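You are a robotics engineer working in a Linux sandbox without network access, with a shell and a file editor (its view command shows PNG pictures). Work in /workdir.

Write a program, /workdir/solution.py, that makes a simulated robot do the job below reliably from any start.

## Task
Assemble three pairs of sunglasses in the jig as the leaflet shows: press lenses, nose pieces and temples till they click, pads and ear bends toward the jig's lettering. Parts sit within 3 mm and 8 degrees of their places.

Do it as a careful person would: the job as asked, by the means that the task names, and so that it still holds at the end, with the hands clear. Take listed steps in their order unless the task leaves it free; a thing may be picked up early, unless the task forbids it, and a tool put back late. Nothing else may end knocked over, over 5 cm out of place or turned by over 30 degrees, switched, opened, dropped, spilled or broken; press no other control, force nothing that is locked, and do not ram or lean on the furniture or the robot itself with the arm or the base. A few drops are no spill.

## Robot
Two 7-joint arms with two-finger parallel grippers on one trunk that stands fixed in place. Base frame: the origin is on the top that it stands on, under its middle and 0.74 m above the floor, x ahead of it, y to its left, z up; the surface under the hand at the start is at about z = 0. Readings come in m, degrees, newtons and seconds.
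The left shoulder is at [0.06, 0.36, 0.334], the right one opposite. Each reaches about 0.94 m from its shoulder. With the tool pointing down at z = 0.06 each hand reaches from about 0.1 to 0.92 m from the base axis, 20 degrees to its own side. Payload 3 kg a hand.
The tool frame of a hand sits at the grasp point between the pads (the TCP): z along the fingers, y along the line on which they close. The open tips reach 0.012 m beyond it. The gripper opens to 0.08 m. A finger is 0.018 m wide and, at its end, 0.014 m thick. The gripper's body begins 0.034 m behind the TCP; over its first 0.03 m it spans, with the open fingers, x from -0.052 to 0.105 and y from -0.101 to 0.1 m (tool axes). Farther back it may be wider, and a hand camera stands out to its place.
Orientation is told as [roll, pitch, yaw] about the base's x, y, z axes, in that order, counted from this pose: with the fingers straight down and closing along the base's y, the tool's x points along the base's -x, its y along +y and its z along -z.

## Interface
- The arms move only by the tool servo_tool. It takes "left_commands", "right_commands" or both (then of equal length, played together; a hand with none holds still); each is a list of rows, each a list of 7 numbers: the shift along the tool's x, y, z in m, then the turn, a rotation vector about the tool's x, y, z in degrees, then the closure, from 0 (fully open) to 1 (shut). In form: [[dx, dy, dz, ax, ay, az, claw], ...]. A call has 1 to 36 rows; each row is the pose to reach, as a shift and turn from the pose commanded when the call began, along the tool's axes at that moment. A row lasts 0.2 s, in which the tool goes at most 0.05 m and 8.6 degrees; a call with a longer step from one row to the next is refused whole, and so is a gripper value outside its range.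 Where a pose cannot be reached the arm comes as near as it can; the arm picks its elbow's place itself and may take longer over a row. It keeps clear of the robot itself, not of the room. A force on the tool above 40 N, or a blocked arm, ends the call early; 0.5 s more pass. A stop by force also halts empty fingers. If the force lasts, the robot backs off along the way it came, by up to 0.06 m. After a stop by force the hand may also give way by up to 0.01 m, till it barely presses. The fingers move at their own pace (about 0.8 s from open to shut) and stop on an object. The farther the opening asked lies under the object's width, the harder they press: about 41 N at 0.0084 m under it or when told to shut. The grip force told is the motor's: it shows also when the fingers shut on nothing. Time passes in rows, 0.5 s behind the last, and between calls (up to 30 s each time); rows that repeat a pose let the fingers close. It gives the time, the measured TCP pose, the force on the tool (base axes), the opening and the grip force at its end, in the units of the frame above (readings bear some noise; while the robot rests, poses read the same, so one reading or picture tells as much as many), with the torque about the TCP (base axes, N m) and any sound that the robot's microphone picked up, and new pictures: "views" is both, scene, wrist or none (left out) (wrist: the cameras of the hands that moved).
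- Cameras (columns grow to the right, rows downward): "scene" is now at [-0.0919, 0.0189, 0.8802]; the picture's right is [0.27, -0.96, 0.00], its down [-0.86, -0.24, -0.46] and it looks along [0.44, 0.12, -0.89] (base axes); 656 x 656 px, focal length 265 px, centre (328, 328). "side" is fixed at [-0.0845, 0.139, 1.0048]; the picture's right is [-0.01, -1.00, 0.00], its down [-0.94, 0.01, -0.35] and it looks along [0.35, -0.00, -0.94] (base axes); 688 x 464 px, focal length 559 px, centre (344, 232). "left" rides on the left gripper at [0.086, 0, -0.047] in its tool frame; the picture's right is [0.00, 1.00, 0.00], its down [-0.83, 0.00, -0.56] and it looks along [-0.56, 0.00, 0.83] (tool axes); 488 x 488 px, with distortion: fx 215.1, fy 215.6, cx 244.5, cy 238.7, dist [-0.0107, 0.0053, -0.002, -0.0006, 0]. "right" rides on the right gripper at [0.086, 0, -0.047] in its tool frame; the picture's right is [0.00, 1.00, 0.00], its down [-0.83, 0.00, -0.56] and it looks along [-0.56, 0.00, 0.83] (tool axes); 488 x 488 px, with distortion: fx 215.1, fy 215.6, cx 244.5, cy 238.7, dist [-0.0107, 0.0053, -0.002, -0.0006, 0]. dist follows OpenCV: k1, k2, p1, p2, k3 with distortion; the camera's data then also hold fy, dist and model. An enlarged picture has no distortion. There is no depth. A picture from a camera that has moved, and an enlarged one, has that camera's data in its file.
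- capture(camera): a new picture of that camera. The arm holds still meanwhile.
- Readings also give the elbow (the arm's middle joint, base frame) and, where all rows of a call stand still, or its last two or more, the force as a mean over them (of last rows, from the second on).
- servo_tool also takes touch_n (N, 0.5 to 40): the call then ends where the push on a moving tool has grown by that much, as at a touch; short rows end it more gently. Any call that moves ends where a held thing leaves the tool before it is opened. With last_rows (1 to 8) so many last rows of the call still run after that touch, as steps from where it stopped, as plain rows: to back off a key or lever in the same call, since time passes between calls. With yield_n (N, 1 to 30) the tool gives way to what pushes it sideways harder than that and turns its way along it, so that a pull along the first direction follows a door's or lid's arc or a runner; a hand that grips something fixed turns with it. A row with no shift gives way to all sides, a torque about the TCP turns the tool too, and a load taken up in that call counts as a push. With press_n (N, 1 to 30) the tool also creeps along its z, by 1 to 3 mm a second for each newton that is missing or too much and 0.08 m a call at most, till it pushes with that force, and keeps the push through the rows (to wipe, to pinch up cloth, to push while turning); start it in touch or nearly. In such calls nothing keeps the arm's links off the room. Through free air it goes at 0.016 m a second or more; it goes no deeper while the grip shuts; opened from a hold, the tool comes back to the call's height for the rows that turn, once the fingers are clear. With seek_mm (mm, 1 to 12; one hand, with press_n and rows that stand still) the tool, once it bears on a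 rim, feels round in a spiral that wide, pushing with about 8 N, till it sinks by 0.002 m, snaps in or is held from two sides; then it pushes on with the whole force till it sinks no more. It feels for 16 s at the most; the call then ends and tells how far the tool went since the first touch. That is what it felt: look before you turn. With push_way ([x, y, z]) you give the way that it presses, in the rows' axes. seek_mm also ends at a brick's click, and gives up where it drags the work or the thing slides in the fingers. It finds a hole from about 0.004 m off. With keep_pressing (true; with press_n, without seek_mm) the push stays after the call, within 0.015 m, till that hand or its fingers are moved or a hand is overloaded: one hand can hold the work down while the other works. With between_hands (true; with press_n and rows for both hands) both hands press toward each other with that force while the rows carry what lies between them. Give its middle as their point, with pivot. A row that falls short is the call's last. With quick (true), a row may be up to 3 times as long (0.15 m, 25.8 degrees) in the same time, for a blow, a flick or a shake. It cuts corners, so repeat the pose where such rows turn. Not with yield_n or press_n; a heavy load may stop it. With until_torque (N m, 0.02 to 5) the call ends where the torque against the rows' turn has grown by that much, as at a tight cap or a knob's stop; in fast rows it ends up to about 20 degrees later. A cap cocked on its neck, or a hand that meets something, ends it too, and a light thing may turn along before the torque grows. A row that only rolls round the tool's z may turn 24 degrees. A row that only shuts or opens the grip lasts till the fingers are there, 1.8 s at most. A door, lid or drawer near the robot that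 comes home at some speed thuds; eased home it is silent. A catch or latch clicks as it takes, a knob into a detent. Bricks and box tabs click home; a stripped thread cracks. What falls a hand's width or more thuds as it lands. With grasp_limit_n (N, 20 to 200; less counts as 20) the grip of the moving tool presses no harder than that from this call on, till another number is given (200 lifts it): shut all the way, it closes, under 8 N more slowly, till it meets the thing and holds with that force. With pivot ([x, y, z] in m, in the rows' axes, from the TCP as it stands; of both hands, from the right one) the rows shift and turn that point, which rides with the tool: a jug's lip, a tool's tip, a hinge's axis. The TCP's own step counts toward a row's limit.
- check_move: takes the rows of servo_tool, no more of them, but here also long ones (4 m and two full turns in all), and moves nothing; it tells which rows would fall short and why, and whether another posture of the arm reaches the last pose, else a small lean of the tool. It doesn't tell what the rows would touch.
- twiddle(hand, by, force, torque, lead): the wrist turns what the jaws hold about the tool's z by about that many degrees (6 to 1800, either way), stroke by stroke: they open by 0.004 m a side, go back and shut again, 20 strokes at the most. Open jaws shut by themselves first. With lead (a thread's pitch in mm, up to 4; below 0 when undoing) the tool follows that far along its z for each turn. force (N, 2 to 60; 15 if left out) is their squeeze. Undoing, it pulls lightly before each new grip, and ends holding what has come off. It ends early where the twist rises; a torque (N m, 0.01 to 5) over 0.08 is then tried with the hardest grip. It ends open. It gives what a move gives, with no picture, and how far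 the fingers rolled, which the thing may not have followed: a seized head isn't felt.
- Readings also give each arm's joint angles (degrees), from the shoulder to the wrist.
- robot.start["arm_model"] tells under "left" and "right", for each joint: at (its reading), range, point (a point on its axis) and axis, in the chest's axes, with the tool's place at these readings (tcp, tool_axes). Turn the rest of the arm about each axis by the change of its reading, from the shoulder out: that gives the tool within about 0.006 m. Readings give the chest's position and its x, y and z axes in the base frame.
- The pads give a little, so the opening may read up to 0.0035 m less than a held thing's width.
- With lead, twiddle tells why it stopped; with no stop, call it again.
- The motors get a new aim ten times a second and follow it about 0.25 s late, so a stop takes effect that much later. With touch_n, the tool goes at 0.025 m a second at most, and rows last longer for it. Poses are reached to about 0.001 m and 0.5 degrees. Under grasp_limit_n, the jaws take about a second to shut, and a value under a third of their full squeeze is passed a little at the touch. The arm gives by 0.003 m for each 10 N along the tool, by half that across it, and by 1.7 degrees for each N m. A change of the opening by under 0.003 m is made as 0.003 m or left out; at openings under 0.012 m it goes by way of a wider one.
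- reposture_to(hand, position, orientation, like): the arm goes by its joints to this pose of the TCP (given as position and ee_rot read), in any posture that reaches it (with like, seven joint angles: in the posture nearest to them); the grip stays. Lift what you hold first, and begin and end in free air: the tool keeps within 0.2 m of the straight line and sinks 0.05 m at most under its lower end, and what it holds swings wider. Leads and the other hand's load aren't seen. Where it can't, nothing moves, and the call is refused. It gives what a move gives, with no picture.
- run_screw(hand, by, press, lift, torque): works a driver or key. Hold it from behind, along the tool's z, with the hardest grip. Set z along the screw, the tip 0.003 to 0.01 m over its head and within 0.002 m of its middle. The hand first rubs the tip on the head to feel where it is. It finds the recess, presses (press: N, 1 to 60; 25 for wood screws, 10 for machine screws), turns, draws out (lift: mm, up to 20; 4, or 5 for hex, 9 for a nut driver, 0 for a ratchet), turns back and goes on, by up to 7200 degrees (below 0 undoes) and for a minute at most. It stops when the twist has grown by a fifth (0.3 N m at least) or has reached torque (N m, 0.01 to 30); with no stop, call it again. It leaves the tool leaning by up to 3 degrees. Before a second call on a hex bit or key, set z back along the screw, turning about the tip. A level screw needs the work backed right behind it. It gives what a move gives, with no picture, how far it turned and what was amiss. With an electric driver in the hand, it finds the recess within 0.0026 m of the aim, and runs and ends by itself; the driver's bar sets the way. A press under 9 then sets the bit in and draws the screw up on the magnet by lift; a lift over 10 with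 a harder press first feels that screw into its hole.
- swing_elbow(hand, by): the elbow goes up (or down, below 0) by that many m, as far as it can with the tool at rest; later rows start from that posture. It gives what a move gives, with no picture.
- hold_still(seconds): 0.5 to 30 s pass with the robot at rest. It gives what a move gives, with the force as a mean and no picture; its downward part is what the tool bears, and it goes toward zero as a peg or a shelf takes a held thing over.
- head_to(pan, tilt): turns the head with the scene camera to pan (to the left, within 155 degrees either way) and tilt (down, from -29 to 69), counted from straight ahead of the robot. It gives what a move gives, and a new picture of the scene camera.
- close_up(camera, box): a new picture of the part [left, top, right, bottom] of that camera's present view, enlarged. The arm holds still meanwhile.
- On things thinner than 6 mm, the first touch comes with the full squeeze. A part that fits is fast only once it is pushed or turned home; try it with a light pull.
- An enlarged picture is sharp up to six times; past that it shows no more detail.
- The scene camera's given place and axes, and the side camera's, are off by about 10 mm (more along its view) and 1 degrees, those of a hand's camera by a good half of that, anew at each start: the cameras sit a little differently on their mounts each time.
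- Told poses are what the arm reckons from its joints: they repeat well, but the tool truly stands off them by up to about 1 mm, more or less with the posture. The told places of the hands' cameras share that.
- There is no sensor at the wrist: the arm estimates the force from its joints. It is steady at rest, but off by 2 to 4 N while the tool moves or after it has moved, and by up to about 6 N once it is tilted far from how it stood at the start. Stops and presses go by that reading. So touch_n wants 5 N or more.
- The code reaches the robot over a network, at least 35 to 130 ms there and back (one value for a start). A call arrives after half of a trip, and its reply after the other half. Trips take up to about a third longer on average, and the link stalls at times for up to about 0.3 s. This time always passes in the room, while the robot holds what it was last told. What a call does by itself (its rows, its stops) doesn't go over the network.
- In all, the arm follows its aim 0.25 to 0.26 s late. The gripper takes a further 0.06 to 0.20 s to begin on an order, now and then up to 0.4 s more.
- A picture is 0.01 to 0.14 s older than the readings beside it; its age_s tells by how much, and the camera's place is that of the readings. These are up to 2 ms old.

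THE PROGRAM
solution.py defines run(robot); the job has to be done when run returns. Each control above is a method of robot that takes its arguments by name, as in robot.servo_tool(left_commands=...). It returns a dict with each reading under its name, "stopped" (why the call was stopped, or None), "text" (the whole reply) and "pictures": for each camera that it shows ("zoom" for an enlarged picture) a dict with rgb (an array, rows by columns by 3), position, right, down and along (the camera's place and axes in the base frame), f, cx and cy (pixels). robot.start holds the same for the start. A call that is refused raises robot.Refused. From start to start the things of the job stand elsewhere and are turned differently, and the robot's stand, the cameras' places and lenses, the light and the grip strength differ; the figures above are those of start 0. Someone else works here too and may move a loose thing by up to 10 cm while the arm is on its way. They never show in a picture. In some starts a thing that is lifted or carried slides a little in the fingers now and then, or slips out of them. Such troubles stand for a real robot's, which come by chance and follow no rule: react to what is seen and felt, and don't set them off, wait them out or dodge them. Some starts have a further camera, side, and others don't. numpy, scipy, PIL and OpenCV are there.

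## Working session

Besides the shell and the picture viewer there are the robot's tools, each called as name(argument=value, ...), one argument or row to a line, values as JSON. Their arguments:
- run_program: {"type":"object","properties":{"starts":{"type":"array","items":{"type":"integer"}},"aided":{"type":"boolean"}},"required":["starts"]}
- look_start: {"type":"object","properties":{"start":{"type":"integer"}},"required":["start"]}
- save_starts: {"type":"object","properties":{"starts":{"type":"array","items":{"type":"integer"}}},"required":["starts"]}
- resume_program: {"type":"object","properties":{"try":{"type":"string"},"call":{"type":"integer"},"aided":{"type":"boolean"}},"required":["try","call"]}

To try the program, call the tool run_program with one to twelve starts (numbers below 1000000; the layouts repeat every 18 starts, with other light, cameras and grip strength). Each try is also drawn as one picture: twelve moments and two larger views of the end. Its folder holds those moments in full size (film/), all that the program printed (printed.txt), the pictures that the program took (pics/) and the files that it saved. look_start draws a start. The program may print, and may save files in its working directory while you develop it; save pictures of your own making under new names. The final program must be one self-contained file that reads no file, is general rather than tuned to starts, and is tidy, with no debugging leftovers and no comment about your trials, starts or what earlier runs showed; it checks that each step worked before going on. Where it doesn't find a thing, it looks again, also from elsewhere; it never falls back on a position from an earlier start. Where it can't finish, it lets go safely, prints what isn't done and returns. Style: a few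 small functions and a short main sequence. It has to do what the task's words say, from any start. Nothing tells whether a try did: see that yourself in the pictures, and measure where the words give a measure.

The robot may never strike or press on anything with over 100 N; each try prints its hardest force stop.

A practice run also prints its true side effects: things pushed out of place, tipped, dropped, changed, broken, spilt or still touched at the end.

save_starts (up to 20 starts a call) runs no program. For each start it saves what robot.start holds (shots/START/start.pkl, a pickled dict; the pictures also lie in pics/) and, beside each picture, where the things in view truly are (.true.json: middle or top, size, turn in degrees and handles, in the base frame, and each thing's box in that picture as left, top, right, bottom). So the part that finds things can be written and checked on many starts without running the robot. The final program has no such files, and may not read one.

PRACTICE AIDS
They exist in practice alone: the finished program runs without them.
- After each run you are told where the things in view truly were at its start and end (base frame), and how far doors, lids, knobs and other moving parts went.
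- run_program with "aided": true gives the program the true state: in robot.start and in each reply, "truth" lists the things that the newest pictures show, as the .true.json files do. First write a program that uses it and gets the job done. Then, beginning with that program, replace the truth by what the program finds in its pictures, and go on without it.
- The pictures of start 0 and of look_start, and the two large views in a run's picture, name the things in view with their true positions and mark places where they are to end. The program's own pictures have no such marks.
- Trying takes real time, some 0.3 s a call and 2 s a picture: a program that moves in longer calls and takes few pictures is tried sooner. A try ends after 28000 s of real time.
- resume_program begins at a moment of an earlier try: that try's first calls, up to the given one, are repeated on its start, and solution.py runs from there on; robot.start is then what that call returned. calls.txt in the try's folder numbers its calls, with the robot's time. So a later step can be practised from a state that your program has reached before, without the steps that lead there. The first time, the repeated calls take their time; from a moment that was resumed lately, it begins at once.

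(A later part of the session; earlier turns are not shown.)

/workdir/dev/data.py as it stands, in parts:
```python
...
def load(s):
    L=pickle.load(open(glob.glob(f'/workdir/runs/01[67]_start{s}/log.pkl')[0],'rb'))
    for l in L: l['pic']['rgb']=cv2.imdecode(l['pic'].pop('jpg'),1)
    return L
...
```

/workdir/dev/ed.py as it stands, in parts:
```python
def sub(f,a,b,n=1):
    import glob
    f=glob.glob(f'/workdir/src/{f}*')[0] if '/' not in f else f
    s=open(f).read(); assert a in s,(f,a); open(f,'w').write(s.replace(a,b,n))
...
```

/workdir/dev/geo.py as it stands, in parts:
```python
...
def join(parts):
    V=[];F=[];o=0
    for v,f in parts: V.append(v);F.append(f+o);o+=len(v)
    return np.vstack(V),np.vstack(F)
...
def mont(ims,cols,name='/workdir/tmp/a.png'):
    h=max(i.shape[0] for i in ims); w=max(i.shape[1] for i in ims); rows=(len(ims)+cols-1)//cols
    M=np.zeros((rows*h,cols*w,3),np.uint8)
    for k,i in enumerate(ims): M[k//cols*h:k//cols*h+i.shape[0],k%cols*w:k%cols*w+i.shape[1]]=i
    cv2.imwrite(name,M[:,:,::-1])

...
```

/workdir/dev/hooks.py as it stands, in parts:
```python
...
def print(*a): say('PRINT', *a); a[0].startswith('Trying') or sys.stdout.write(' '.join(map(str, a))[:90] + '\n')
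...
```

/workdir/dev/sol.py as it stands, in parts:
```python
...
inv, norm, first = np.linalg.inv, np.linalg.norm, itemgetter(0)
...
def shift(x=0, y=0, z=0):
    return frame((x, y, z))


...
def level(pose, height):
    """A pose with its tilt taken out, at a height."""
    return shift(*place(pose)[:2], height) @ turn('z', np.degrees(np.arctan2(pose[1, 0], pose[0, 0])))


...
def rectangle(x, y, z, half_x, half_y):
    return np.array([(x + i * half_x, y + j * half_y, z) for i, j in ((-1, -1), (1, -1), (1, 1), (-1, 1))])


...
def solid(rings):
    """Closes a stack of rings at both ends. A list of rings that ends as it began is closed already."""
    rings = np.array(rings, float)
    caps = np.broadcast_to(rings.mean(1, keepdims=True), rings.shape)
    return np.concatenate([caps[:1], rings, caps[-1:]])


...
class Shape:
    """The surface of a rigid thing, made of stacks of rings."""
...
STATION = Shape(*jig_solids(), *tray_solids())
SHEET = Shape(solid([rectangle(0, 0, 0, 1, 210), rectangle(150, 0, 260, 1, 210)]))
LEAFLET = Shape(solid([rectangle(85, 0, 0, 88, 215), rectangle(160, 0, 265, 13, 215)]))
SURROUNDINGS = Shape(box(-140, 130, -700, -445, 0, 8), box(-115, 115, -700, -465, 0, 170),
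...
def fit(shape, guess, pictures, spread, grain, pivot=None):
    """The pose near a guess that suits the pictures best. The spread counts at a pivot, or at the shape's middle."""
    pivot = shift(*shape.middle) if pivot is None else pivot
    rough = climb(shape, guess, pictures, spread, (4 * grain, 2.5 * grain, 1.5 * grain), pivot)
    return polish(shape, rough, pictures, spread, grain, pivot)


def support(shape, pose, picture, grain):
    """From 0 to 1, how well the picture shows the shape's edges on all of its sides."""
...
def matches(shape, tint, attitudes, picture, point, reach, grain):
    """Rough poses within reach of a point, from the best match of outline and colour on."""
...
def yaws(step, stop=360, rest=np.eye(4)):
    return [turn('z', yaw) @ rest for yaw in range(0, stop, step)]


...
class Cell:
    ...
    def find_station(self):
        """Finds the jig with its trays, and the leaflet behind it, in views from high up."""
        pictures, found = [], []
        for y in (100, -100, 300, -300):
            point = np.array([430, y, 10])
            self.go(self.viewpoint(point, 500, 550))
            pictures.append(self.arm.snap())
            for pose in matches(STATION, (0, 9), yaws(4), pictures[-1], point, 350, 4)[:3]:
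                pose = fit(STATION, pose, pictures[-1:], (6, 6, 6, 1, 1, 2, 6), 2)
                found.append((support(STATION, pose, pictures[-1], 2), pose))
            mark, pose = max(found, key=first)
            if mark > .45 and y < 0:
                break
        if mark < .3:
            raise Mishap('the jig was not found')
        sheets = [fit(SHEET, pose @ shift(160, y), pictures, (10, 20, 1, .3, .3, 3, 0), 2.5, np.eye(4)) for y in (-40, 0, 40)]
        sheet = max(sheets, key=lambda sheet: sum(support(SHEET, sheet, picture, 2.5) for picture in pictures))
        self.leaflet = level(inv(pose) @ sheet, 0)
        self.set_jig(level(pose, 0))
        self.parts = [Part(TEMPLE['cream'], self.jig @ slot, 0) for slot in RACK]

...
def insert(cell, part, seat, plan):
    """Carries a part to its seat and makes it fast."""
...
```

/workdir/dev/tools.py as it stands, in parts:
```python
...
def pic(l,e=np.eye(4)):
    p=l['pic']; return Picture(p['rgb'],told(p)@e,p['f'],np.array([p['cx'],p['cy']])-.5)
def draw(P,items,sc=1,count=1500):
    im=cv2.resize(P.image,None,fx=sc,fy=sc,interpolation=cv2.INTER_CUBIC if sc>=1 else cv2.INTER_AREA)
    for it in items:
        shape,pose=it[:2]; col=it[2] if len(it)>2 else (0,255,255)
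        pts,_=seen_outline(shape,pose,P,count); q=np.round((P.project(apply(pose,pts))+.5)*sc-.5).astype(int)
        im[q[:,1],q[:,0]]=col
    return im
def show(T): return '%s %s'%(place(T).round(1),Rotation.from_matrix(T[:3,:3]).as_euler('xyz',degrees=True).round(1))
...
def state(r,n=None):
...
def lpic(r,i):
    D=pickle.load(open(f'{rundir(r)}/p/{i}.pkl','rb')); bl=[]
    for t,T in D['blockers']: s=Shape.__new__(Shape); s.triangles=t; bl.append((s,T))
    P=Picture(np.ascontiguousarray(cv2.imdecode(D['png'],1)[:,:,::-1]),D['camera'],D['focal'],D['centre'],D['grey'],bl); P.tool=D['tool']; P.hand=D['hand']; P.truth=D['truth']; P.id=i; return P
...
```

```bash
cd /workdir && cat tmp/q1.py; echo -----; cat tmp/q2.py; echo -----; cat dev/tools.py; echo ----; cat tmp/why.py; echo ----; cat dev/ed.py; cat build.sh; cat dev/sum.sh; ls runs | tail -15
```

```text
import sys; sys.path.insert(0,'/workdir/tmp')
from p1 import *
from why import near
c=state('024_start35',561); 
for p in c.parts:
    if p.kind is NOSE and not p.seat and p.pose[2,3]>20: p.pose=p.pose@turn('x',180); print('flipped',show(p.pose))
print(play(c))
for r,n in (('024_start24',406),('024_start28',295),('024_start22',636)): print(r,play(state(r,n))[:600],flush=True)
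-----
import sys; sys.path.insert(0,'/workdir/tmp')
from why import *
for r in sorted(glob.glob('/workdir/runs/024*')):
    try: print(r[-2:],show(state(r).leaflet),end=';')
    except: pass
c=state('024_start24',406); print()
p=[p for p in c.parts if p.kind is LENS['black']][0]
for s in STEPS[1][4:]: table(c,p,ABOVE@seat_pose(c,s))
c=state('024_start35',561)
p=[p for p in c.parts if p.kind is NOSE and not p.seat and p.pose[2,3]>20][0]; p.pose=p.pose@turn('x',180)
t=time.time(); G,C=free_places(c,p); print(len(G),time.time()-t, np.sort(C)[::16])
a=c.arms[1]; room=c.room(a,p); turns=np.array([turn('y',l) for l in (0,-14,14,-27,27)])[:,None]
ok=Counter()
for g in p.rough_grips():
    T=p.pose@g.pose; w=why(room,T,hand_boxes(g.width,g.opening),(NOSE.box,inv(g.pose)),a.joints); E=reach_estimate(a,G@g.pose@turns)+C
    ok[w[:4]]+=1
    if w[:2]=='OK' and np.isfinite(E[:,128:]).any(): print(w,show(inv(c.jig)@T@DOWN),'%.1f w%.1f'%(g.cost,g.width),E[:,128:].min(1),E[:,:128].min())
print(ok)
-----
import sys; sys.path.insert(0,'/workdir/dev')
import pickle,time,glob,numpy as np,cv2
import sol; from sol import *
import data; from data import mont
np.set_printoptions(suppress=True,linewidth=170,precision=2)
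def told(p): 
    u,_,vt=np.linalg.svd(np.array([p['right'],p['down'],p['along']]).T); return frame(np.array(p['position'])*1e3,u@vt)
def pic(l,e=np.eye(4)):
    p=l['pic']; return Picture(p['rgb'],told(p)@e,p['f'],np.array([p['cx'],p['cy']])-.5)
def draw(P,items,sc=1,count=1500):
    im=cv2.resize(P.image,None,fx=sc,fy=sc,interpolation=cv2.INTER_CUBIC if sc>=1 else cv2.INTER_AREA)
    for it in items:
        shape,pose=it[:2]; col=it[2] if len(it)>2 else (0,255,255)
        pts,_=seen_outline(shape,pose,P,count); q=np.round((P.project(apply(pose,pts))+.5)*sc-.5).astype(int)
        im[q[:,1],q[:,0]]=col
    return im
def show(T): return '%s %s'%(place(T).round(1),Rotation.from_matrix(T[:3,:3]).as_euler('xyz',degrees=True).round(1))
def stations(s,D=None):
    M=pickle.load(open('/workdir/tmp/M.pkl','rb')); D=D or data.load(s); out=[]
    for dy in(-330,-110,110,330):
        ls=[l for l in D if l['tag']==f'tile{dy}']
        if ls:
            P=stitch([pic(l,M[s,ls[0]['hand']][0]) for l in ls]); P.tool=ls[0]['T']; out.append(P)
    return out
def ortho(P,x0,x1,y0,y1,z,res,o=(0,0),step=20):
    gx=np.arange(x1,x0,-res)-res/2; gy=np.arange(y1,y0,-res)-res/2
    X=np.stack([*np.meshgrid(gx+o[0],gy+o[1],indexing='ij'),np.full((len(gx),len(gy)),z)],-1)
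    im=cv2.remap(P.image,P.project(X).astype(np.float32),None,cv2.INTER_LINEAR); ov=im.copy()
    if not step: return im
    for x in range(int(np.ceil(x0/step))*step,int(x1)+1,step): t=int((x1-x)/res); cv2.line(ov,(0,t),(9999,t),(0,255,255)); cv2.putText(im,str(x),(0,t-1),0,.35,(255,255,255))
    for y in range(int(np.ceil(y0/step))*step,int(y1)+1,step): t=int((y1-y)/res); cv2.line(ov,(t,0),(t,9999),(0,255,255)); cv2.putText(im,str(y),(t+1,10),0,.35,(255,255,255))
    return cv2.addWeighted(im,.8,ov,.2,0)
def stitch(tiles):
    """One picture from enlarged parts of the same view."""
    focal = tiles[0].focal
    boxes = [(-.5 - tile.centre, np.array(tile.image.shape[1::-1]) - .5 - tile.centre) for tile in tiles]
    corners = np.array([np.array(pair) * focal / tile.focal for pair, tile in zip(boxes, tiles)])
    centre, size = -corners[:, 0].min(0) - .5, np.ptp(corners, axis=(0, 1)).round().astype(int)
    image = np.zeros((size[1], size[0], 3), np.uint8)
    for tile in tiles:
        scale = focal / tile.focal
        mapping = np.c_[np.eye(2) * scale, centre - tile.centre * scale]
        cv2.warpAffine(tile.image, mapping, tuple(size), image, borderMode=cv2.BORDER_TRANSPARENT)
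    return Picture(image, tiles[0].camera, focal, centre, tiles[0].grey, tiles[0].blockers)



# ---- replay of logged runs
class _Rob:
    def __init__(s,start): s.start=start
def rundir(r): return glob.glob(f'/workdir/runs/{r}*')[0] if '/' not in r else r
def state(r,n=None):
    d=rundir(r); ns=sorted(int(f.split('/')[-1][:-4]) for f in glob.glob(d+'/s/*.pkl')); n=max(k for k in ns if n is None or k<=n)
    S=pickle.load(open(f'{d}/s/{n}.pkl','rb')); c=Cell(_Rob(pickle.load(open(d+'/start.pkl','rb')))); c.leaflet=S.get('leaflet',shift(160)); c.set_jig(S['jig'])
    c.arm=next((a for a in c.arms if a.name==S['arm']),None)
    for a,(a.mount,a.grey,a.claw,a.aim,a.joints) in zip(c.arms,S['arms']): a.pose=a.aim
    for name,pose,m,seat,tries in S['parts']:
        p=Part(KIND[name],pose,m); p.tries=tries; c.parts.append(p)
        p.seat=seat and next(s for step in STEPS for s in step if s.kind is p.kind and (s.colour,s.place[1])==(seat[0],seat[1][1]))
    return c
KIND={k.name:k for k in KINDS}
def lpic(r,i):
    D=pickle.load(open(f'{rundir(r)}/p/{i}.pkl','rb')); bl=[]
    for t,T in D['blockers']: s=Shape.__new__(Shape); s.triangles=t; bl.append((s,T))
    P=Picture(np.ascontiguousarray(cv2.imdecode(D['png'],1)[:,:,::-1]),D['camera'],D['focal'],D['centre'],D['grey'],bl); P.tool=D['tool']; P.hand=D['hand']; P.truth=D['truth']; P.id=i; return P
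def stream(f):
    out=[]
    try:
        with open(f,'rb') as h:
            while True: out.append(pickle.load(h))
    except (EOFError,FileNotFoundError): return out
def annotated(r,i,sc=1):
    P=lpic(r,i); d=rundir(r); items=[]
    for name,ids,g,T,a in stream(d+'/fits.pkl'):
        if i in ids and (name in KIND or name=='JIG'): items.append((KIND[name].shape if name in KIND else JIG,T))
    S=[(KIND[name].shape,f[0][1]) for name,ids,f in stream(d+'/sight.pkl') if i in ids and f and f[0][0]>.1]
    if any(i in ids for _,ids,_ in stream(d+'/sight.pkl')): items=S
    return draw(P,items,sc,300)
----
import sys; sys.path.insert(0,'/workdir/dev')
from tools import *
def why(room,pose,hand,load,jb):
    points = room.points[norm(room.points[:, :2] - place(pose)[:2], axis=1) < 240]
    sn = clearance(pose[None], hand, points, 4)[0]
    if sn<.2: return 'snug%.1f'%sn
    line = frame(np.outer(np.arange(8, 210, 8), UP)) @ pose
    overhead = points[points[:, 2] > max(35, place(pose)[2] - 20)]
    r = np.minimum(clearance(line, hand, points), clearance(line@load[1], load[0], overhead))
    free = (np.minimum.accumulate(r) > .2) & (np.minimum(r, clearance(line@load[1], load[0], points)) > 5)
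    h = np.nonzero(free[4:])[0] + 4
    if not len(h): return 'line'
    ch=room.arm.chain; hover=line[h[0]]
    high=ch.postures(hover)
    if not len(high): return 'noIK'
    low,us=ch.solve(pose,high)
    if not us.any(): return 'noIKlow'
    rm=room.around_arm(np.vstack([high,low])).reshape(2,-1).min(0)
    o=room.posture(pose,hover,jb)
    if o: return 'OK%.1f'%o[0]
    return 'post '+' '.join('r%d/j%d/q%d'%(a,b,c) for a,b,c,u in zip(rm,np.abs(high-low).max(1),low[:,2],us) if u)
def table(c,part,pose=None,rough=False,arms=None,only=None):
    pose=part.pose if pose is None else pose; k=part.kind
    for a in arms or c.arms:
        room=c.room(a,part); C=Counter(); ex={}
        for i,(tw,g) in enumerate([*product(k.twins,k.grips),*product([np.eye(4)],part.rough_grips() if rough else [])]):
            T=pose@tw@g.pose
            if T[2,2]<-.55 and abs(T[2,1])<.6:
                w=why(room,T,hand_boxes(g.width,g.opening),(k.box,inv(g.pose)),a.joints); key=w[:4].rstrip('0123456789.-'); C[key]+=1; ex.setdefault(key,[]).append((w,int(angle(-T[:3,2],UP)),round(float(g.cost),1)))
        print(a.name,dict(C)); 
        for key in ex:
            if key in('OK','post'): print('   ',ex[key][:6])
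            if key=='snug': print('   best snug',max(ex[key],key=lambda e:float(e[0][4:])))
def first_state(r):
    ns=sorted(int(f.split('/')[-1][:-4]) for f in glob.glob(rundir(r)+'/s/*.pkl')); c=state(r,ns[0])
    for b in c.arms: b.joints,b.pose,b.width=b.parked,b.parking,30
    return c
def near(c,x,y): return min(c.parts,key=lambda p:norm(place(inv(c.jig)@p.pose)[:2]-(x,y)))
if __name__=='__main__':
    r,x,y=sys.argv[1],float(sys.argv[2]),float(sys.argv[3]); c=first_state(r); p=near(c,x,y)
    print(p.kind.name,show(p.pose),'%.2f'%p.merit); table(c,p,rough=len(sys.argv)>4)
----
def sub(f,a,b,n=1):
    import glob
    f=glob.glob(f'/workdir/src/{f}*')[0] if '/' not in f else f
    s=open(f).read(); assert a in s,(f,a); open(f,'w').write(s.replace(a,b,n))
def between(f,a,b,new):
    import glob
    f=glob.glob(f'/workdir/src/{f}*')[0] if '/' not in f else f
    s=open(f).read(); i=s.index(a); j=s.index(b,i+1) if b else len(s); open(f,'w').write(s[:i]+new+s[j:])
#!/bin/bash
# build.sh [dev]: joins src/*.py into sol.py (for offline tests) and, with an argument, into solution.py
cd /workdir; cat src/*.py > dev/sol.py
[ "$1" = final ] && cp dev/sol.py solution.py
[ "$1" = dev ] && cat dev/sol.py dev/hooks.py > solution.py
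exit 0
#!/bin/bash
# sum.sh RUN [FROM [TO]]: one-line-per-job summary
awk -v a=${2:-0} -v b=${3:-99999} '$1+0>=a && $1+0<=b' /workdir/runs/$1/log.txt | python3 -c "
import sys,re
o=''
for l in sys.stdin:
    w=l.split(None,3)
    if len(w)<4: continue
    t=w[3].strip()
    if t.startswith('WORK'): o+='\n%s %s:'%(w[0],' '.join(t.split()[1:3]))
    elif t.startswith('plan'):
        m=re.search(r'(left|right) cost (\S+)',t); o+=' '+(m[1][0].upper()+m[2] if m else 'noplan')
    elif t.startswith('ASIDE'): o+=' aside(%s)'%t[6:]
    elif t.startswith('GAP'): o+=' g'+t.split()[-1]
    elif t.startswith('PRESSED'): o+=' P'+t.split()[-1][0]
    elif t.startswith('DONE'): o+=' ok'
    elif t.startswith('PRINT'): o+=' [%s]'%t[6:].replace('Trying again: ','')[:55]
    elif t.startswith('SEARCHED'): o+=' S'+t[17:]
    elif t.startswith('REFUSED'): o+=' REF'
    elif 'STOP' in t and ('40 N' in t or 'block' in t or 'force' in t and 'touch' not in t): o+=' !%s'%w[0]
    elif t.startswith('Traceback'): o+=' CRASH'
import os
L=o.split('\n')
if not os.environ.get('ALL'): L=[l for l in L if not re.fullmatch(r'\d+ [a-z ]+: [LR][\d.]+ g-?[\d.]+( PT)? ok',l)]
print('\n'.join(L))"
023_start22
023_start23
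023_start28
024_start18
024_start19
024_start20
024_start21
024_start22
024_start23
024_start24
024_start25
024_start28
024_start29
024_start34
024_start35
```

View /workdir/start0/pics/000_side.png

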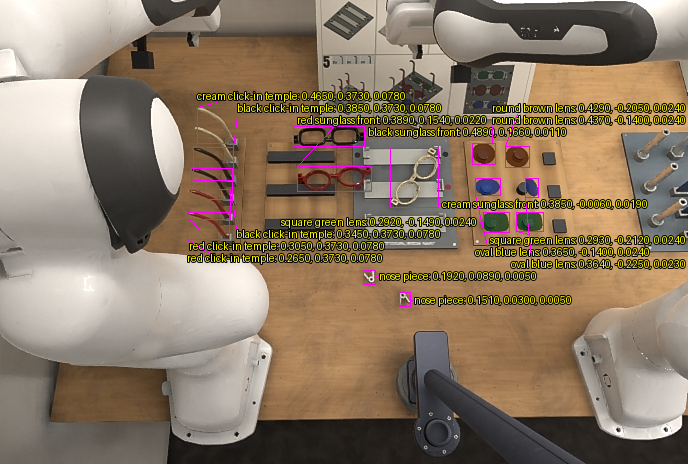

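```bash
cd /workdir && export OMP_NUM_THREADS=1 && cat > tmp/q3.py <<'E'
import sys; sys.path.insert(0,'/workdir/tmp')
from why import *
ims=[]
for r in sorted(glob.glob('/workdir/runs/024*')):
    try: print(r[-2:],show(state(r).leaflet))
    except: pass
for r in ('024_start24','024_start19'):
    c=state(r)
    for i in (1,2,4):
        P=lpic(r,i); ims.append(cv2.resize(draw(P,[(SHEET,c.jig@c.leaflet)],1,3000),(640,640)))
cv2.imwrite('tmp/a.png',np.vstack([np.hstack(ims[:3]),np.hstack(ims[3:])])[:,:,::-1])
E
python tmp/q3.py
```

```text
18 [162.  -45.8   0. ] [0.  0.  0.5]
19 [156.5  22.5   0. ] [0.  0.  4.6]
20 [162.    1.1   0. ] [ 0.   0.  -2.5]
21 [168.    1.8   0. ] [0.  0.  0.3]
22 [168.7   1.9   0. ] [0.  0.  0.5]
24 [140.   11.2   0. ] [0.  0.  0.7]
28 [165.8 -71.1   0. ] [ 0.   0.  -1.3]
35 [161.6 -14.1   0. ] [ 0.   0.  -1.2]
```

View /workdir/tmp/a.png

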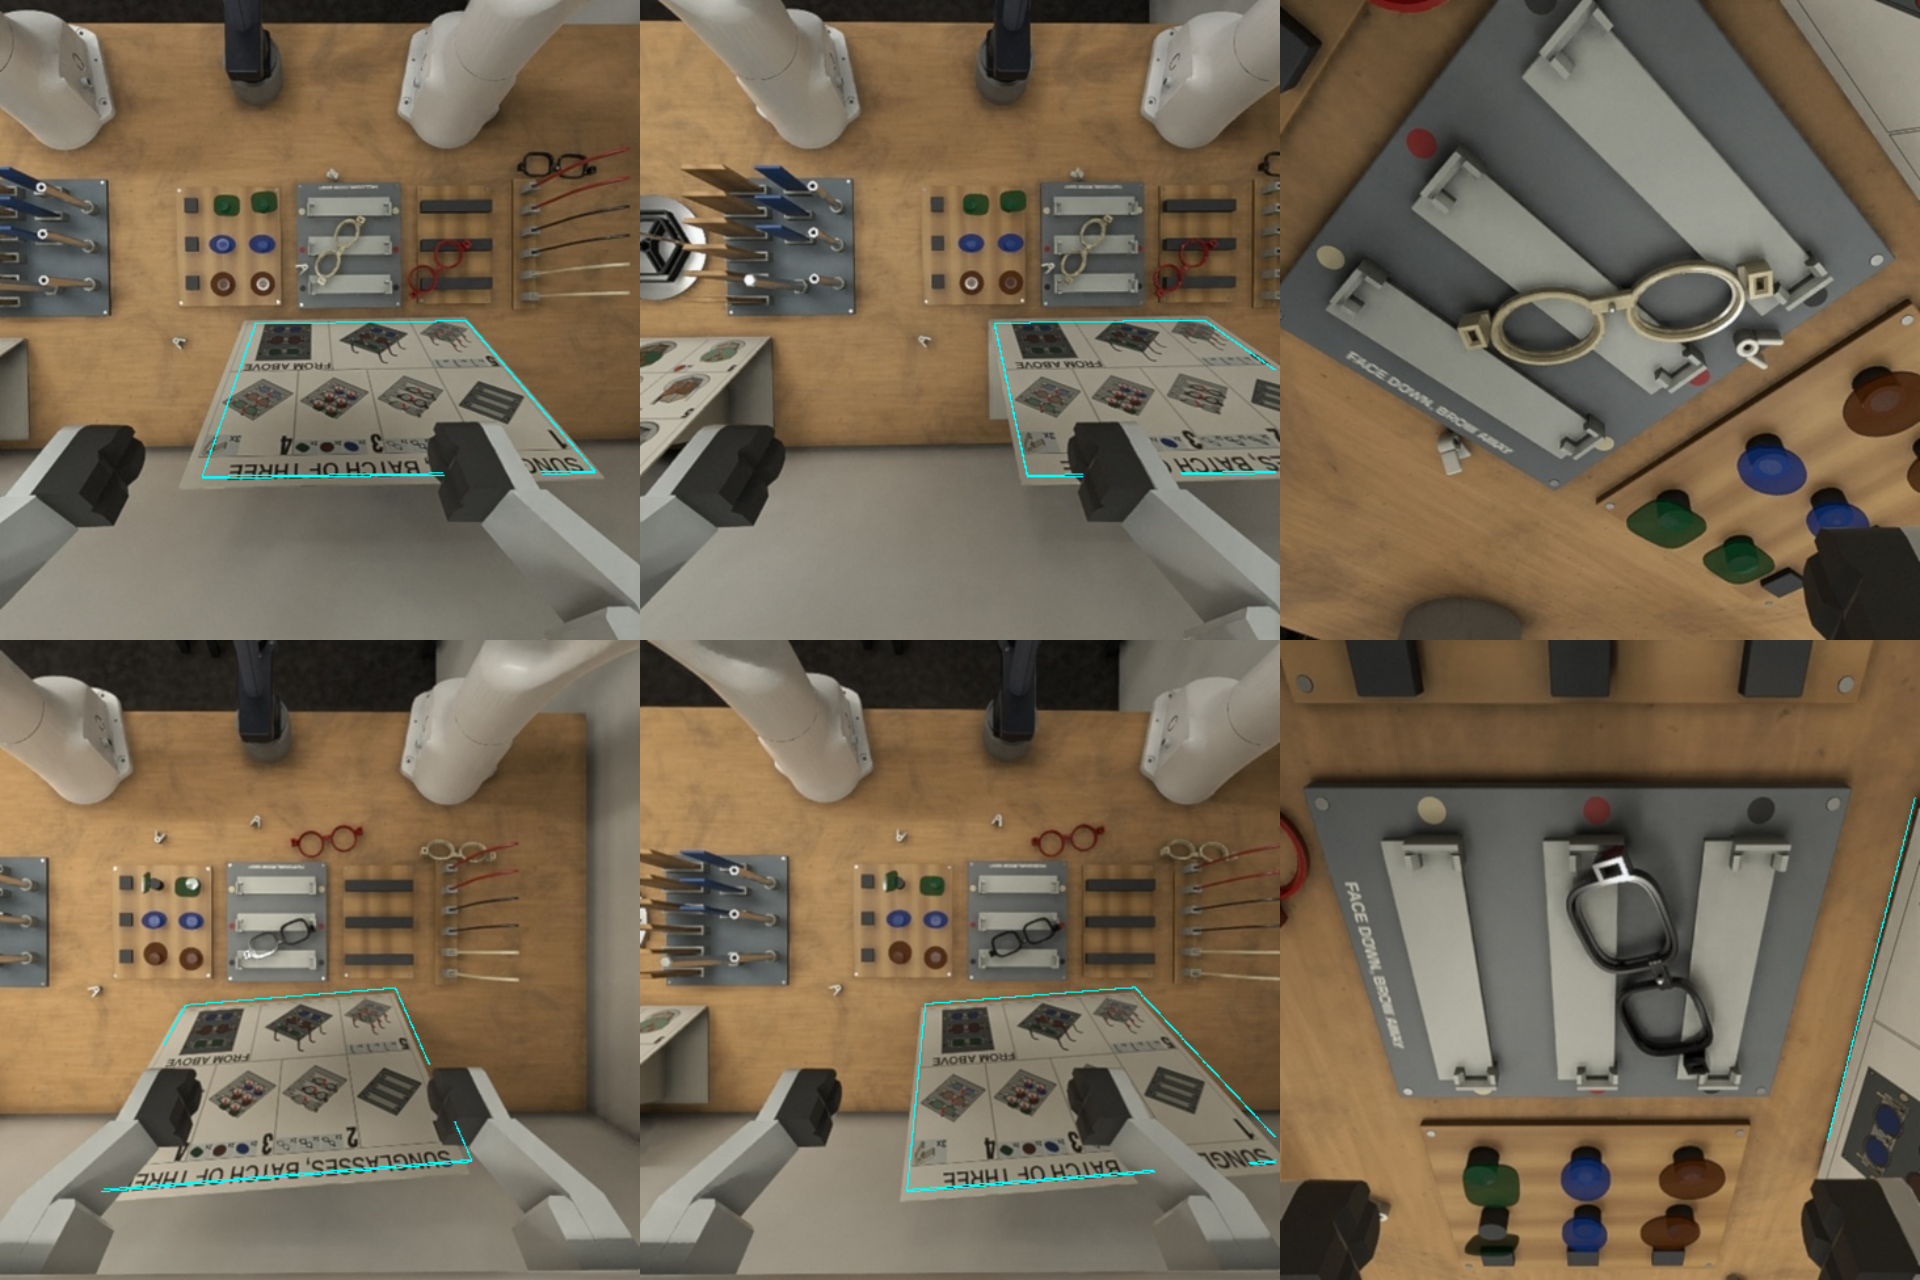

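```bash
cd /workdir && export OMP_NUM_THREADS=1 && cat > tmp/q3.py <<'E'
import sys; sys.path.insert(0,'/workdir/tmp')
from why import *
ims=[]
for r in ('024_start24','024_start19','024_start28','024_start18'):
    c=state(r); Ps=[lpic(r,i) for i in (1,2)]
    for P in Ps: P.camera=P.camera@next(a.mount for a in c.arms if a.name==P.hand)
    res=[]
    for w,L,ang in product((215,220,225),(305,315,325),(58,60,62,64,66)):
        S=Shape(solid([rectangle(0,0,0,1,w),rectangle(L*np.cos(np.radians(ang)),0,L*np.sin(np.radians(ang)),1,w)]))
        T=max((fit(S,c.jig@c.leaflet@shift(0,y),Ps,(5,12,.1,.05,.05,2,0),2,np.eye(4)) for y in (0,-15)),key=lambda T:sum(support(S,T,P,1.5) for P in Ps))
        res.append((sum(support(S,T,P,1.5) for P in Ps),w,L,ang,S,T))
    res.sort(key=lambda e:-e[0])
    for e in res[:3]: print(r,'%.2f'%e[0],e[1:4],show(inv(c.jig)@e[5]))
    ims.append(cv2.resize(draw(Ps[0],[res[0][4:]],1,3000),(800,800)))
cv2.imwrite('tmp/a.png',np.vstack([np.hstack(ims[:2]),np.hstack(ims[2:])])[:,:,::-1])
E
time python tmp/q3.py
```

```text
024_start24 0.91 (215, 305, 60) [139.9  15.3  -0. ] [-0.1 -0.   0.3]
024_start24 0.76 (215, 305, 58) [135.8  17.9   0. ] [-0.1 -0.1 -1. ]
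024_start24 0.75 (215, 305, 64) [151.   14.4  -0. ] [-0.   0.   0.6]
024_start19 0.88 (215, 305, 60) [156.3  25.5  -0.1] [-0.  -0.   4.1]
024_start19 0.84 (215, 305, 62) [158.8  26.2   0. ] [-0.   0.1  4.2]
024_start19 0.81 (220, 305, 60) [155.9  30.5  -0.1] [ 0.  -0.   4.2]
024_start28 1.09 (215, 305, 60) [ 165.5 -107.    -0. ] [-0.1 -0.  -1.5]
024_start28 0.82 (215, 315, 64) [ 166.2 -108.7    0. ] [ 0.   0.  -1.3]
024_start28 0.81 (215, 305, 58) [ 162.5 -104.8   -0. ] [-0.1 -0.  -2.6]
024_start18 1.17 (215, 325, 60) [173.1 -46.9   0. ] [0.  0.  0.3]
024_start18 1.07 (215, 325, 58) [169.3 -51.4   0. ] [0.  0.  1.3]
024_start18 1.01 (220, 325, 60) [173.4 -49.7  -0. ] [0.  0.  0.3]
real	0m50.530s
user	0m51.827s
sys	0m1.731s
```

View /workdir/tmp/a.png

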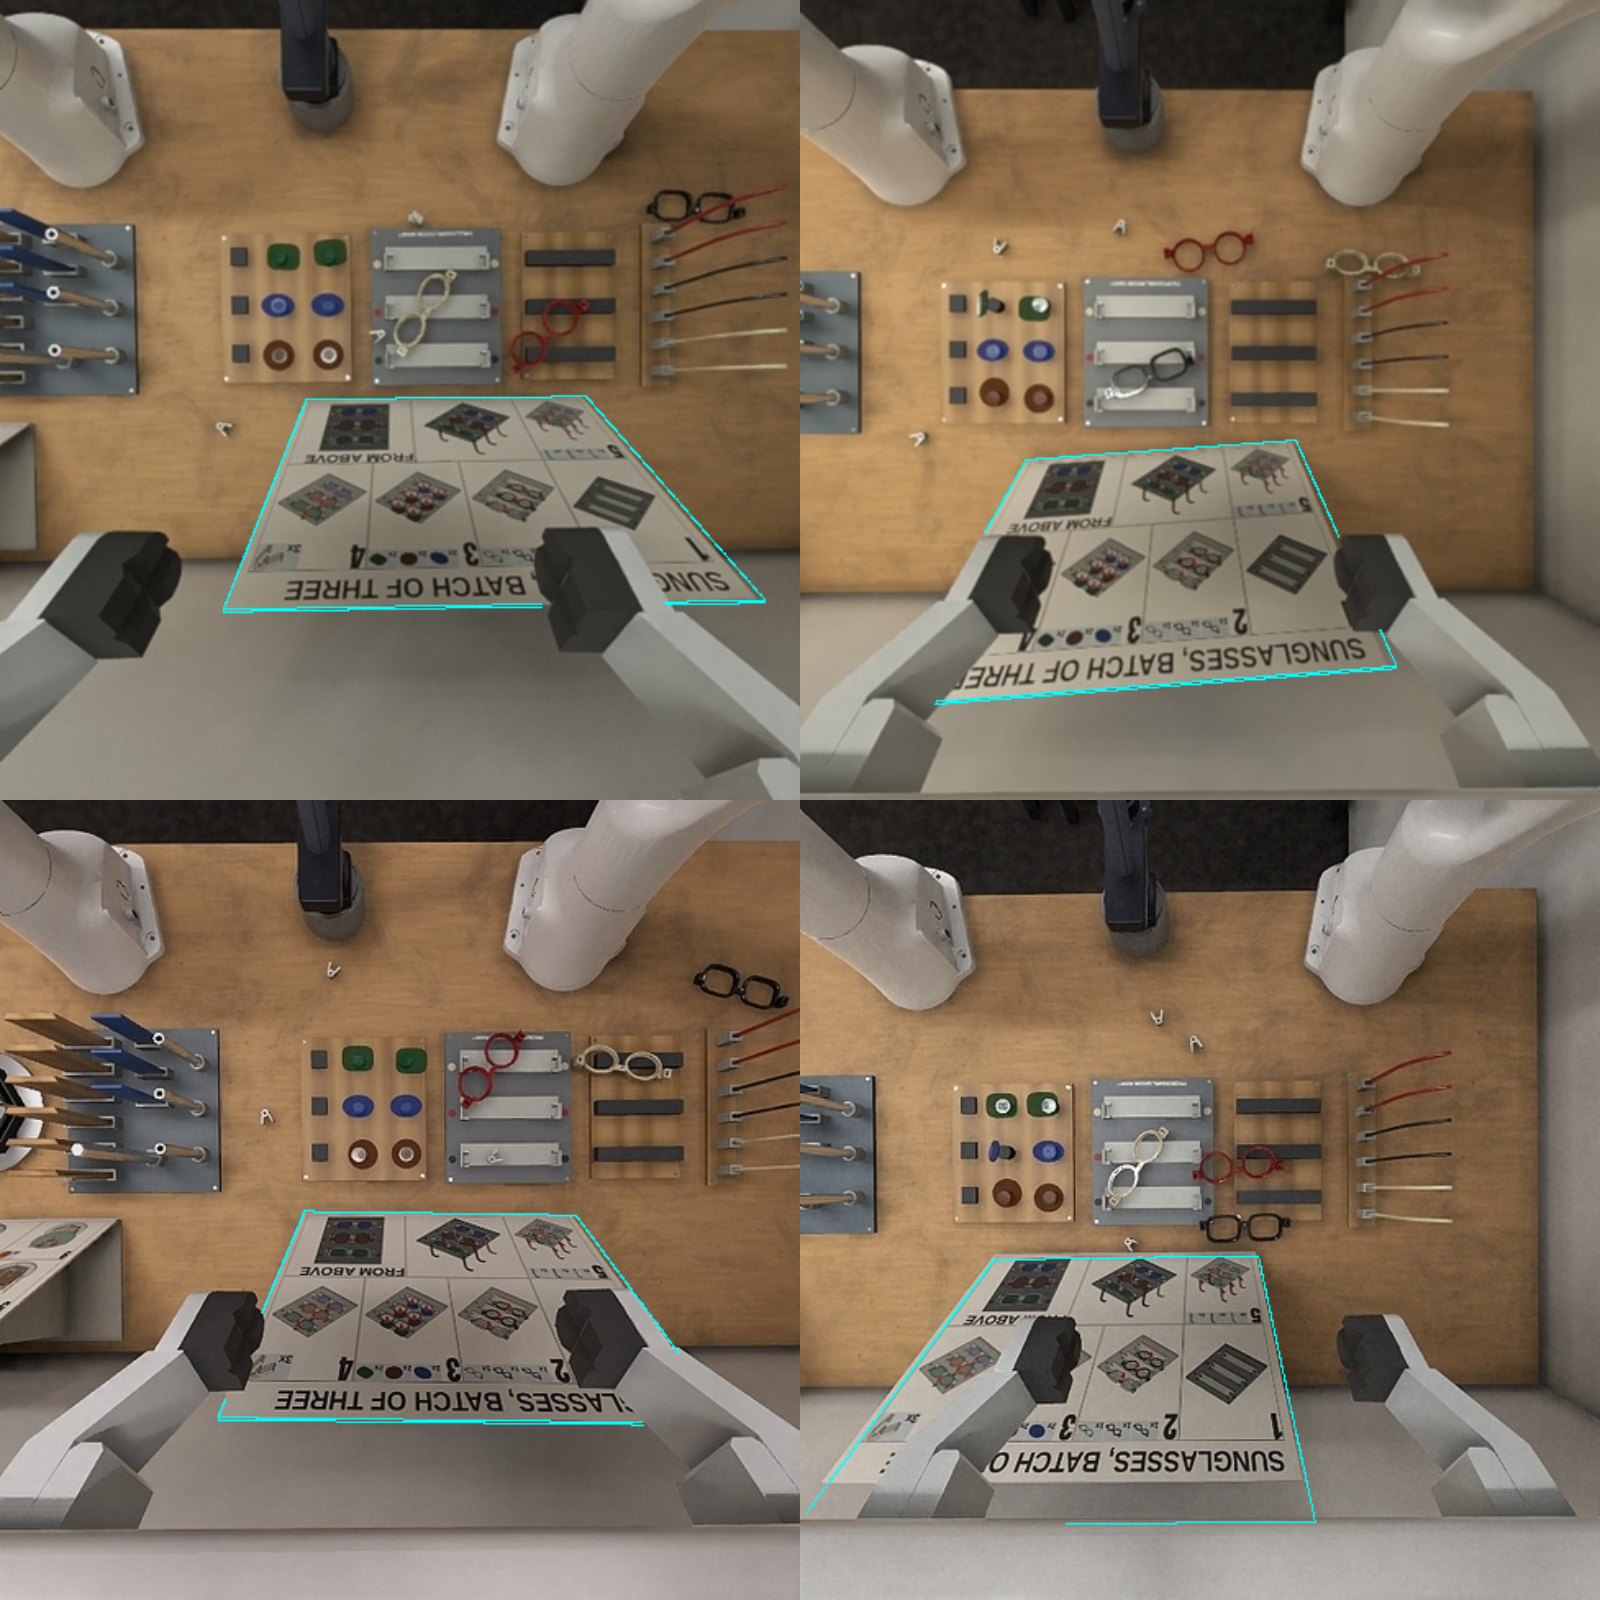

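```bash
cd /workdir && export OMP_NUM_THREADS=1 && ls runs | tr '\n' ' ' | cut -c1-1500; cat dev/data.py; python - <<'E'
import sys; sys.path.insert(0,'/workdir/dev')
import data
D=data.load(6); print([(l['tag'],l['hand']) for l in D][:14])
E
```

```text
002_start0 003_start2 004_start2 005_start0 005_start14 005_start3 006_start7 007_start7 008_start7 009_start7 010_start7 011_start7 012_start7 013_start7 014_start7 015_start10 015_start8 016_start0 016_start1 016_start2 016_start3 016_start4 016_start5 016_start6 016_start7 016_start8 017_start10 017_start11 017_start12 017_start13 017_start14 017_start15 017_start16 017_start17 017_start9 018_start7 019_start7 020_start3 020_start7 021_start8 022_start18 022_start19 022_start20 022_start23 022_start24 022_start26 022_start27 022_start29 022_start31 022_start33 022_start34 022_start35 023_start18 023_start20 023_start21 023_start22 023_start23 023_start28 024_start18 024_start19 024_start20 024_start21 024_start22 024_start23 024_start24 024_start25 024_start28 024_start29 024_start34 024_start35 
import pickle,glob,json,cv2,numpy as np
def load(s):
    L=pickle.load(open(glob.glob(f'/workdir/runs/01[67]_start{s}/log.pkl')[0],'rb'))
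    for l in L: l['pic']['rgb']=cv2.imdecode(l['pic'].pop('jpg'),1)
    return L
def things(s):
    seen={}
    for f in glob.glob(f'/workdir/shots/{s}/pics/*.true.json'):
        for t in json.load(open(f))['things']: seen[(t['name'],tuple(t['centre']))]=t
    return list(seen.values())
def jig(s):
    bl=[t for t in things(s) if t['name'].startswith('black click')]
    return np.array([max(t['centre'][0] for t in bl)*1e3-20,bl[0]['centre'][1]*1e3-353,0])
def mont(ims,cols,name='/workdir/tmp/a.png',labels=None):
    h=max(i.shape[0] for i in ims); w=max(i.shape[1] for i in ims); rows=(len(ims)+cols-1)//cols
    M=np.zeros((rows*h,cols*w,3),np.uint8)
    for k,i in enumerate(ims):
        i=np.ascontiguousarray(i if i.ndim==3 else np.dstack([i]*3)).copy()
        if labels: cv2.putText(i,str(labels[k]),(2,12),0,0.42,(255,255,0),1)
        M[k//cols*h:k//cols*h+i.shape[0],k%cols*w:k%cols*w+i.shape[1]]=i
    cv2.imwrite(name,M[:,:,::-1])
[('over', 'right'), ('jig', 'right'), ('jig', 'right'), ('jig', 'right'), ('jig', 'right'), ('jig', 'right'), ('jig', 'right'), ('finger', 'right'), ('tile-330', 'right'), ('tile-330', 'right'), ('tile-330', 'right'), ('tile-330', 'right'), ('tile-330', 'right'), ('tile-330', 'right')]
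```

```bash
cd /workdir && export OMP_NUM_THREADS=1 && python - <<'E'
import sys; sys.path.insert(0,'dev')
from ed import *
sub('20',"SHEET = Shape(solid([rectangle(0, 0, 0, 1, 210), rectangle(150, 0, 260, 1, 210)]))","SHEET = Shape(solid([rectangle(0, 0, 0, 1, 215), rectangle(152, 0, 264, 1, 215)]))")
sub('20',"LEAFLET = Shape(solid([rectangle(85, 0, 0, 88, 215), rectangle(160, 0, 265, 13, 215)]))","LEAFLET = Shape(solid([rectangle(86, 0, 0, 87, 220), rectangle(163, 0, 268, 10, 220)]))")
sub('70',"""        sheets = [fit(SHEET, pose @ shift(160, y), pictures, (10, 20, 1, .3, .3, 3, 0), 2.5, np.eye(4)) for y in (-40, 0, 40)]
""","""        sheets = [fit(SHEET, pose @ shift(x, y), pictures, (8, 15, .1, .1, .1, 3, 0), 2, np.eye(4))
                  for x, y in product((145, 170), range(-140, 141, 35))]
""")
sub('70',"support(SHEET, sheet, picture, 2.5)","support(SHEET, sheet, picture, 2)")
E
./build.sh; cat > tmp/q3.py <<'E'
import sys; sys.path.insert(0,'/workdir/tmp')
from why import *
def find(pictures):
    found=[]
    for P in pictures:
        for pose in matches(STATION, (0, 9), yaws(4), P, np.array([430,0,10]), 350, 4)[:3]:
            pose = fit(STATION, pose, [P], (6, 6, 6, 1, 1, 2, 6), 2)
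            found.append((support(STATION, pose, P, 2), pose))
    mark,pose=max(found,key=first)
    sheets = [fit(SHEET, pose @ shift(x, y), pictures, (8, 15, .1, .1, .1, 3, 0), 2, np.eye(4)) for x, y in product((145, 170), range(-140, 141, 35))]
    S=sorted(((sum(support(SHEET, sheet, picture, 2) for picture in pictures),sheet) for sheet in sheets),key=lambda e:-e[0])
    return pose,S
ims=[];lab=[]
for s in range(18):
    L=[l for l in data.load(s) if l['tag']=='over']; Ps=[pic(l) for l in L]
    pose,S=find(Ps); print(s,len(Ps),' | '.join('%.2f %s'%(m,show(level(inv(pose)@T,0))) for m,T in S[:1]),flush=True)
    ims.append(cv2.resize(draw(Ps[0],[(SHEET,S[0][1])],1,5000),(400,400),interpolation=cv2.INTER_AREA)); lab.append(s)
for r in sorted(glob.glob('/workdir/runs/024*')):
    Ps=[lpic(r,i) for i in (1,2)]; pose,S=find(Ps); print(r[-2:],int(r[-2:])%18,' | '.join('%.2f %s'%(m,show(level(inv(pose)@T,0))) for m,T in S[:1]),flush=True)
    ims.append(cv2.resize(draw(Ps[0],[(SHEET,S[0][1])],1,5000),(400,400),interpolation=cv2.INTER_AREA)); lab.append(r[-2:])
mont(ims,6,labels=lab)
E
time python tmp/q3.py
```

```text
0 2 0.82 [164.3 -50.7   0. ] [0.  0.  1.6]
1 2 0.80 [155.9  19.8   0. ] [0.  0.  4.3]
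2 2 0.99 [163.5  -3.8   0. ] [ 0.   0.  -1.1]
3 2 0.83 [161.3  -5.3   0. ] [0.  0.  2.6]
4 2 0.68 [172.6   6.    0. ] [ 0.   0.  -1.4]
5 2 0.87 [161.4 -13.7   0. ] [ 0.   0.  -0.4]
6 2 0.75 [131.8  16.1   0. ] [ 0.   0.  -0.6]
7 2 1.10 [150.5 -71.5   0. ] [0.  0.  0.5]
8 2 0.94 [167.9  -0.9   0. ] [0.  0.  0.6]
9 2 0.82 [166.9  -2.4   0. ] [0.  0.  0.9]
10 2 0.84 [ 166.1 -105.7    0. ] [ 0.   0.  -1.5]
11 2 0.68 [161.9  16.7   0. ] [ 0.   0.  -0.6]
12 2 0.73 [152.8  68.7   0. ] [ 0.   0.  -1.1]
13 2 0.79 [163.9  -1.5   0. ] [0.  0.  0.9]
14 2 0.80 [155.2  12.7   0. ] [0.  0.  1.8]
15 2 0.94 [168.9   4.2   0. ] [ 0.   0.  -0.1]
16 2 0.67 [156.5   5.9   0. ] [0.  0.  2.1]
17 2 1.20 [162.3 -17.1   0. ] [ 0.   0.  -1.1]
18 0 1.41 [163.1 -44.2   0. ] [0.  0.  0.5]
19 1 1.27 [157.5  25.2   0. ] [0.  0.  4.5]
20 2 1.20 [162.7  -2.8   0. ] [ 0.   0.  -2.1]
21 3 1.30 [168.6  -2.7   0. ] [0.  0.  0.8]
22 4 0.97 [167.9   4.7   0. ] [0.  0.  0.3]
23 5 1.01 [161.9 -16.2   0. ] [ 0.   0.  -1.1]
24 6 1.28 [140.6  15.1   0. ] [0.  0.  0.2]
25 7 1.19 [151.3 -70.7   0. ] [0.  0.  0.3]
28 10 1.25 [ 167.2 -106.7    0. ] [ 0.   0.  -1.1]
29 11 1.01 [160.   26.3   0. ] [ 0.   0.  -2.1]
34 16 0.88 [167.1   8.4   0. ] [0.  0.  1.3]
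35 17 1.35 [162.5 -17.5   0. ] [ 0.   0.  -0.8]
real	2m26.082s
user	2m22.423s
sys	0m6.873s
```

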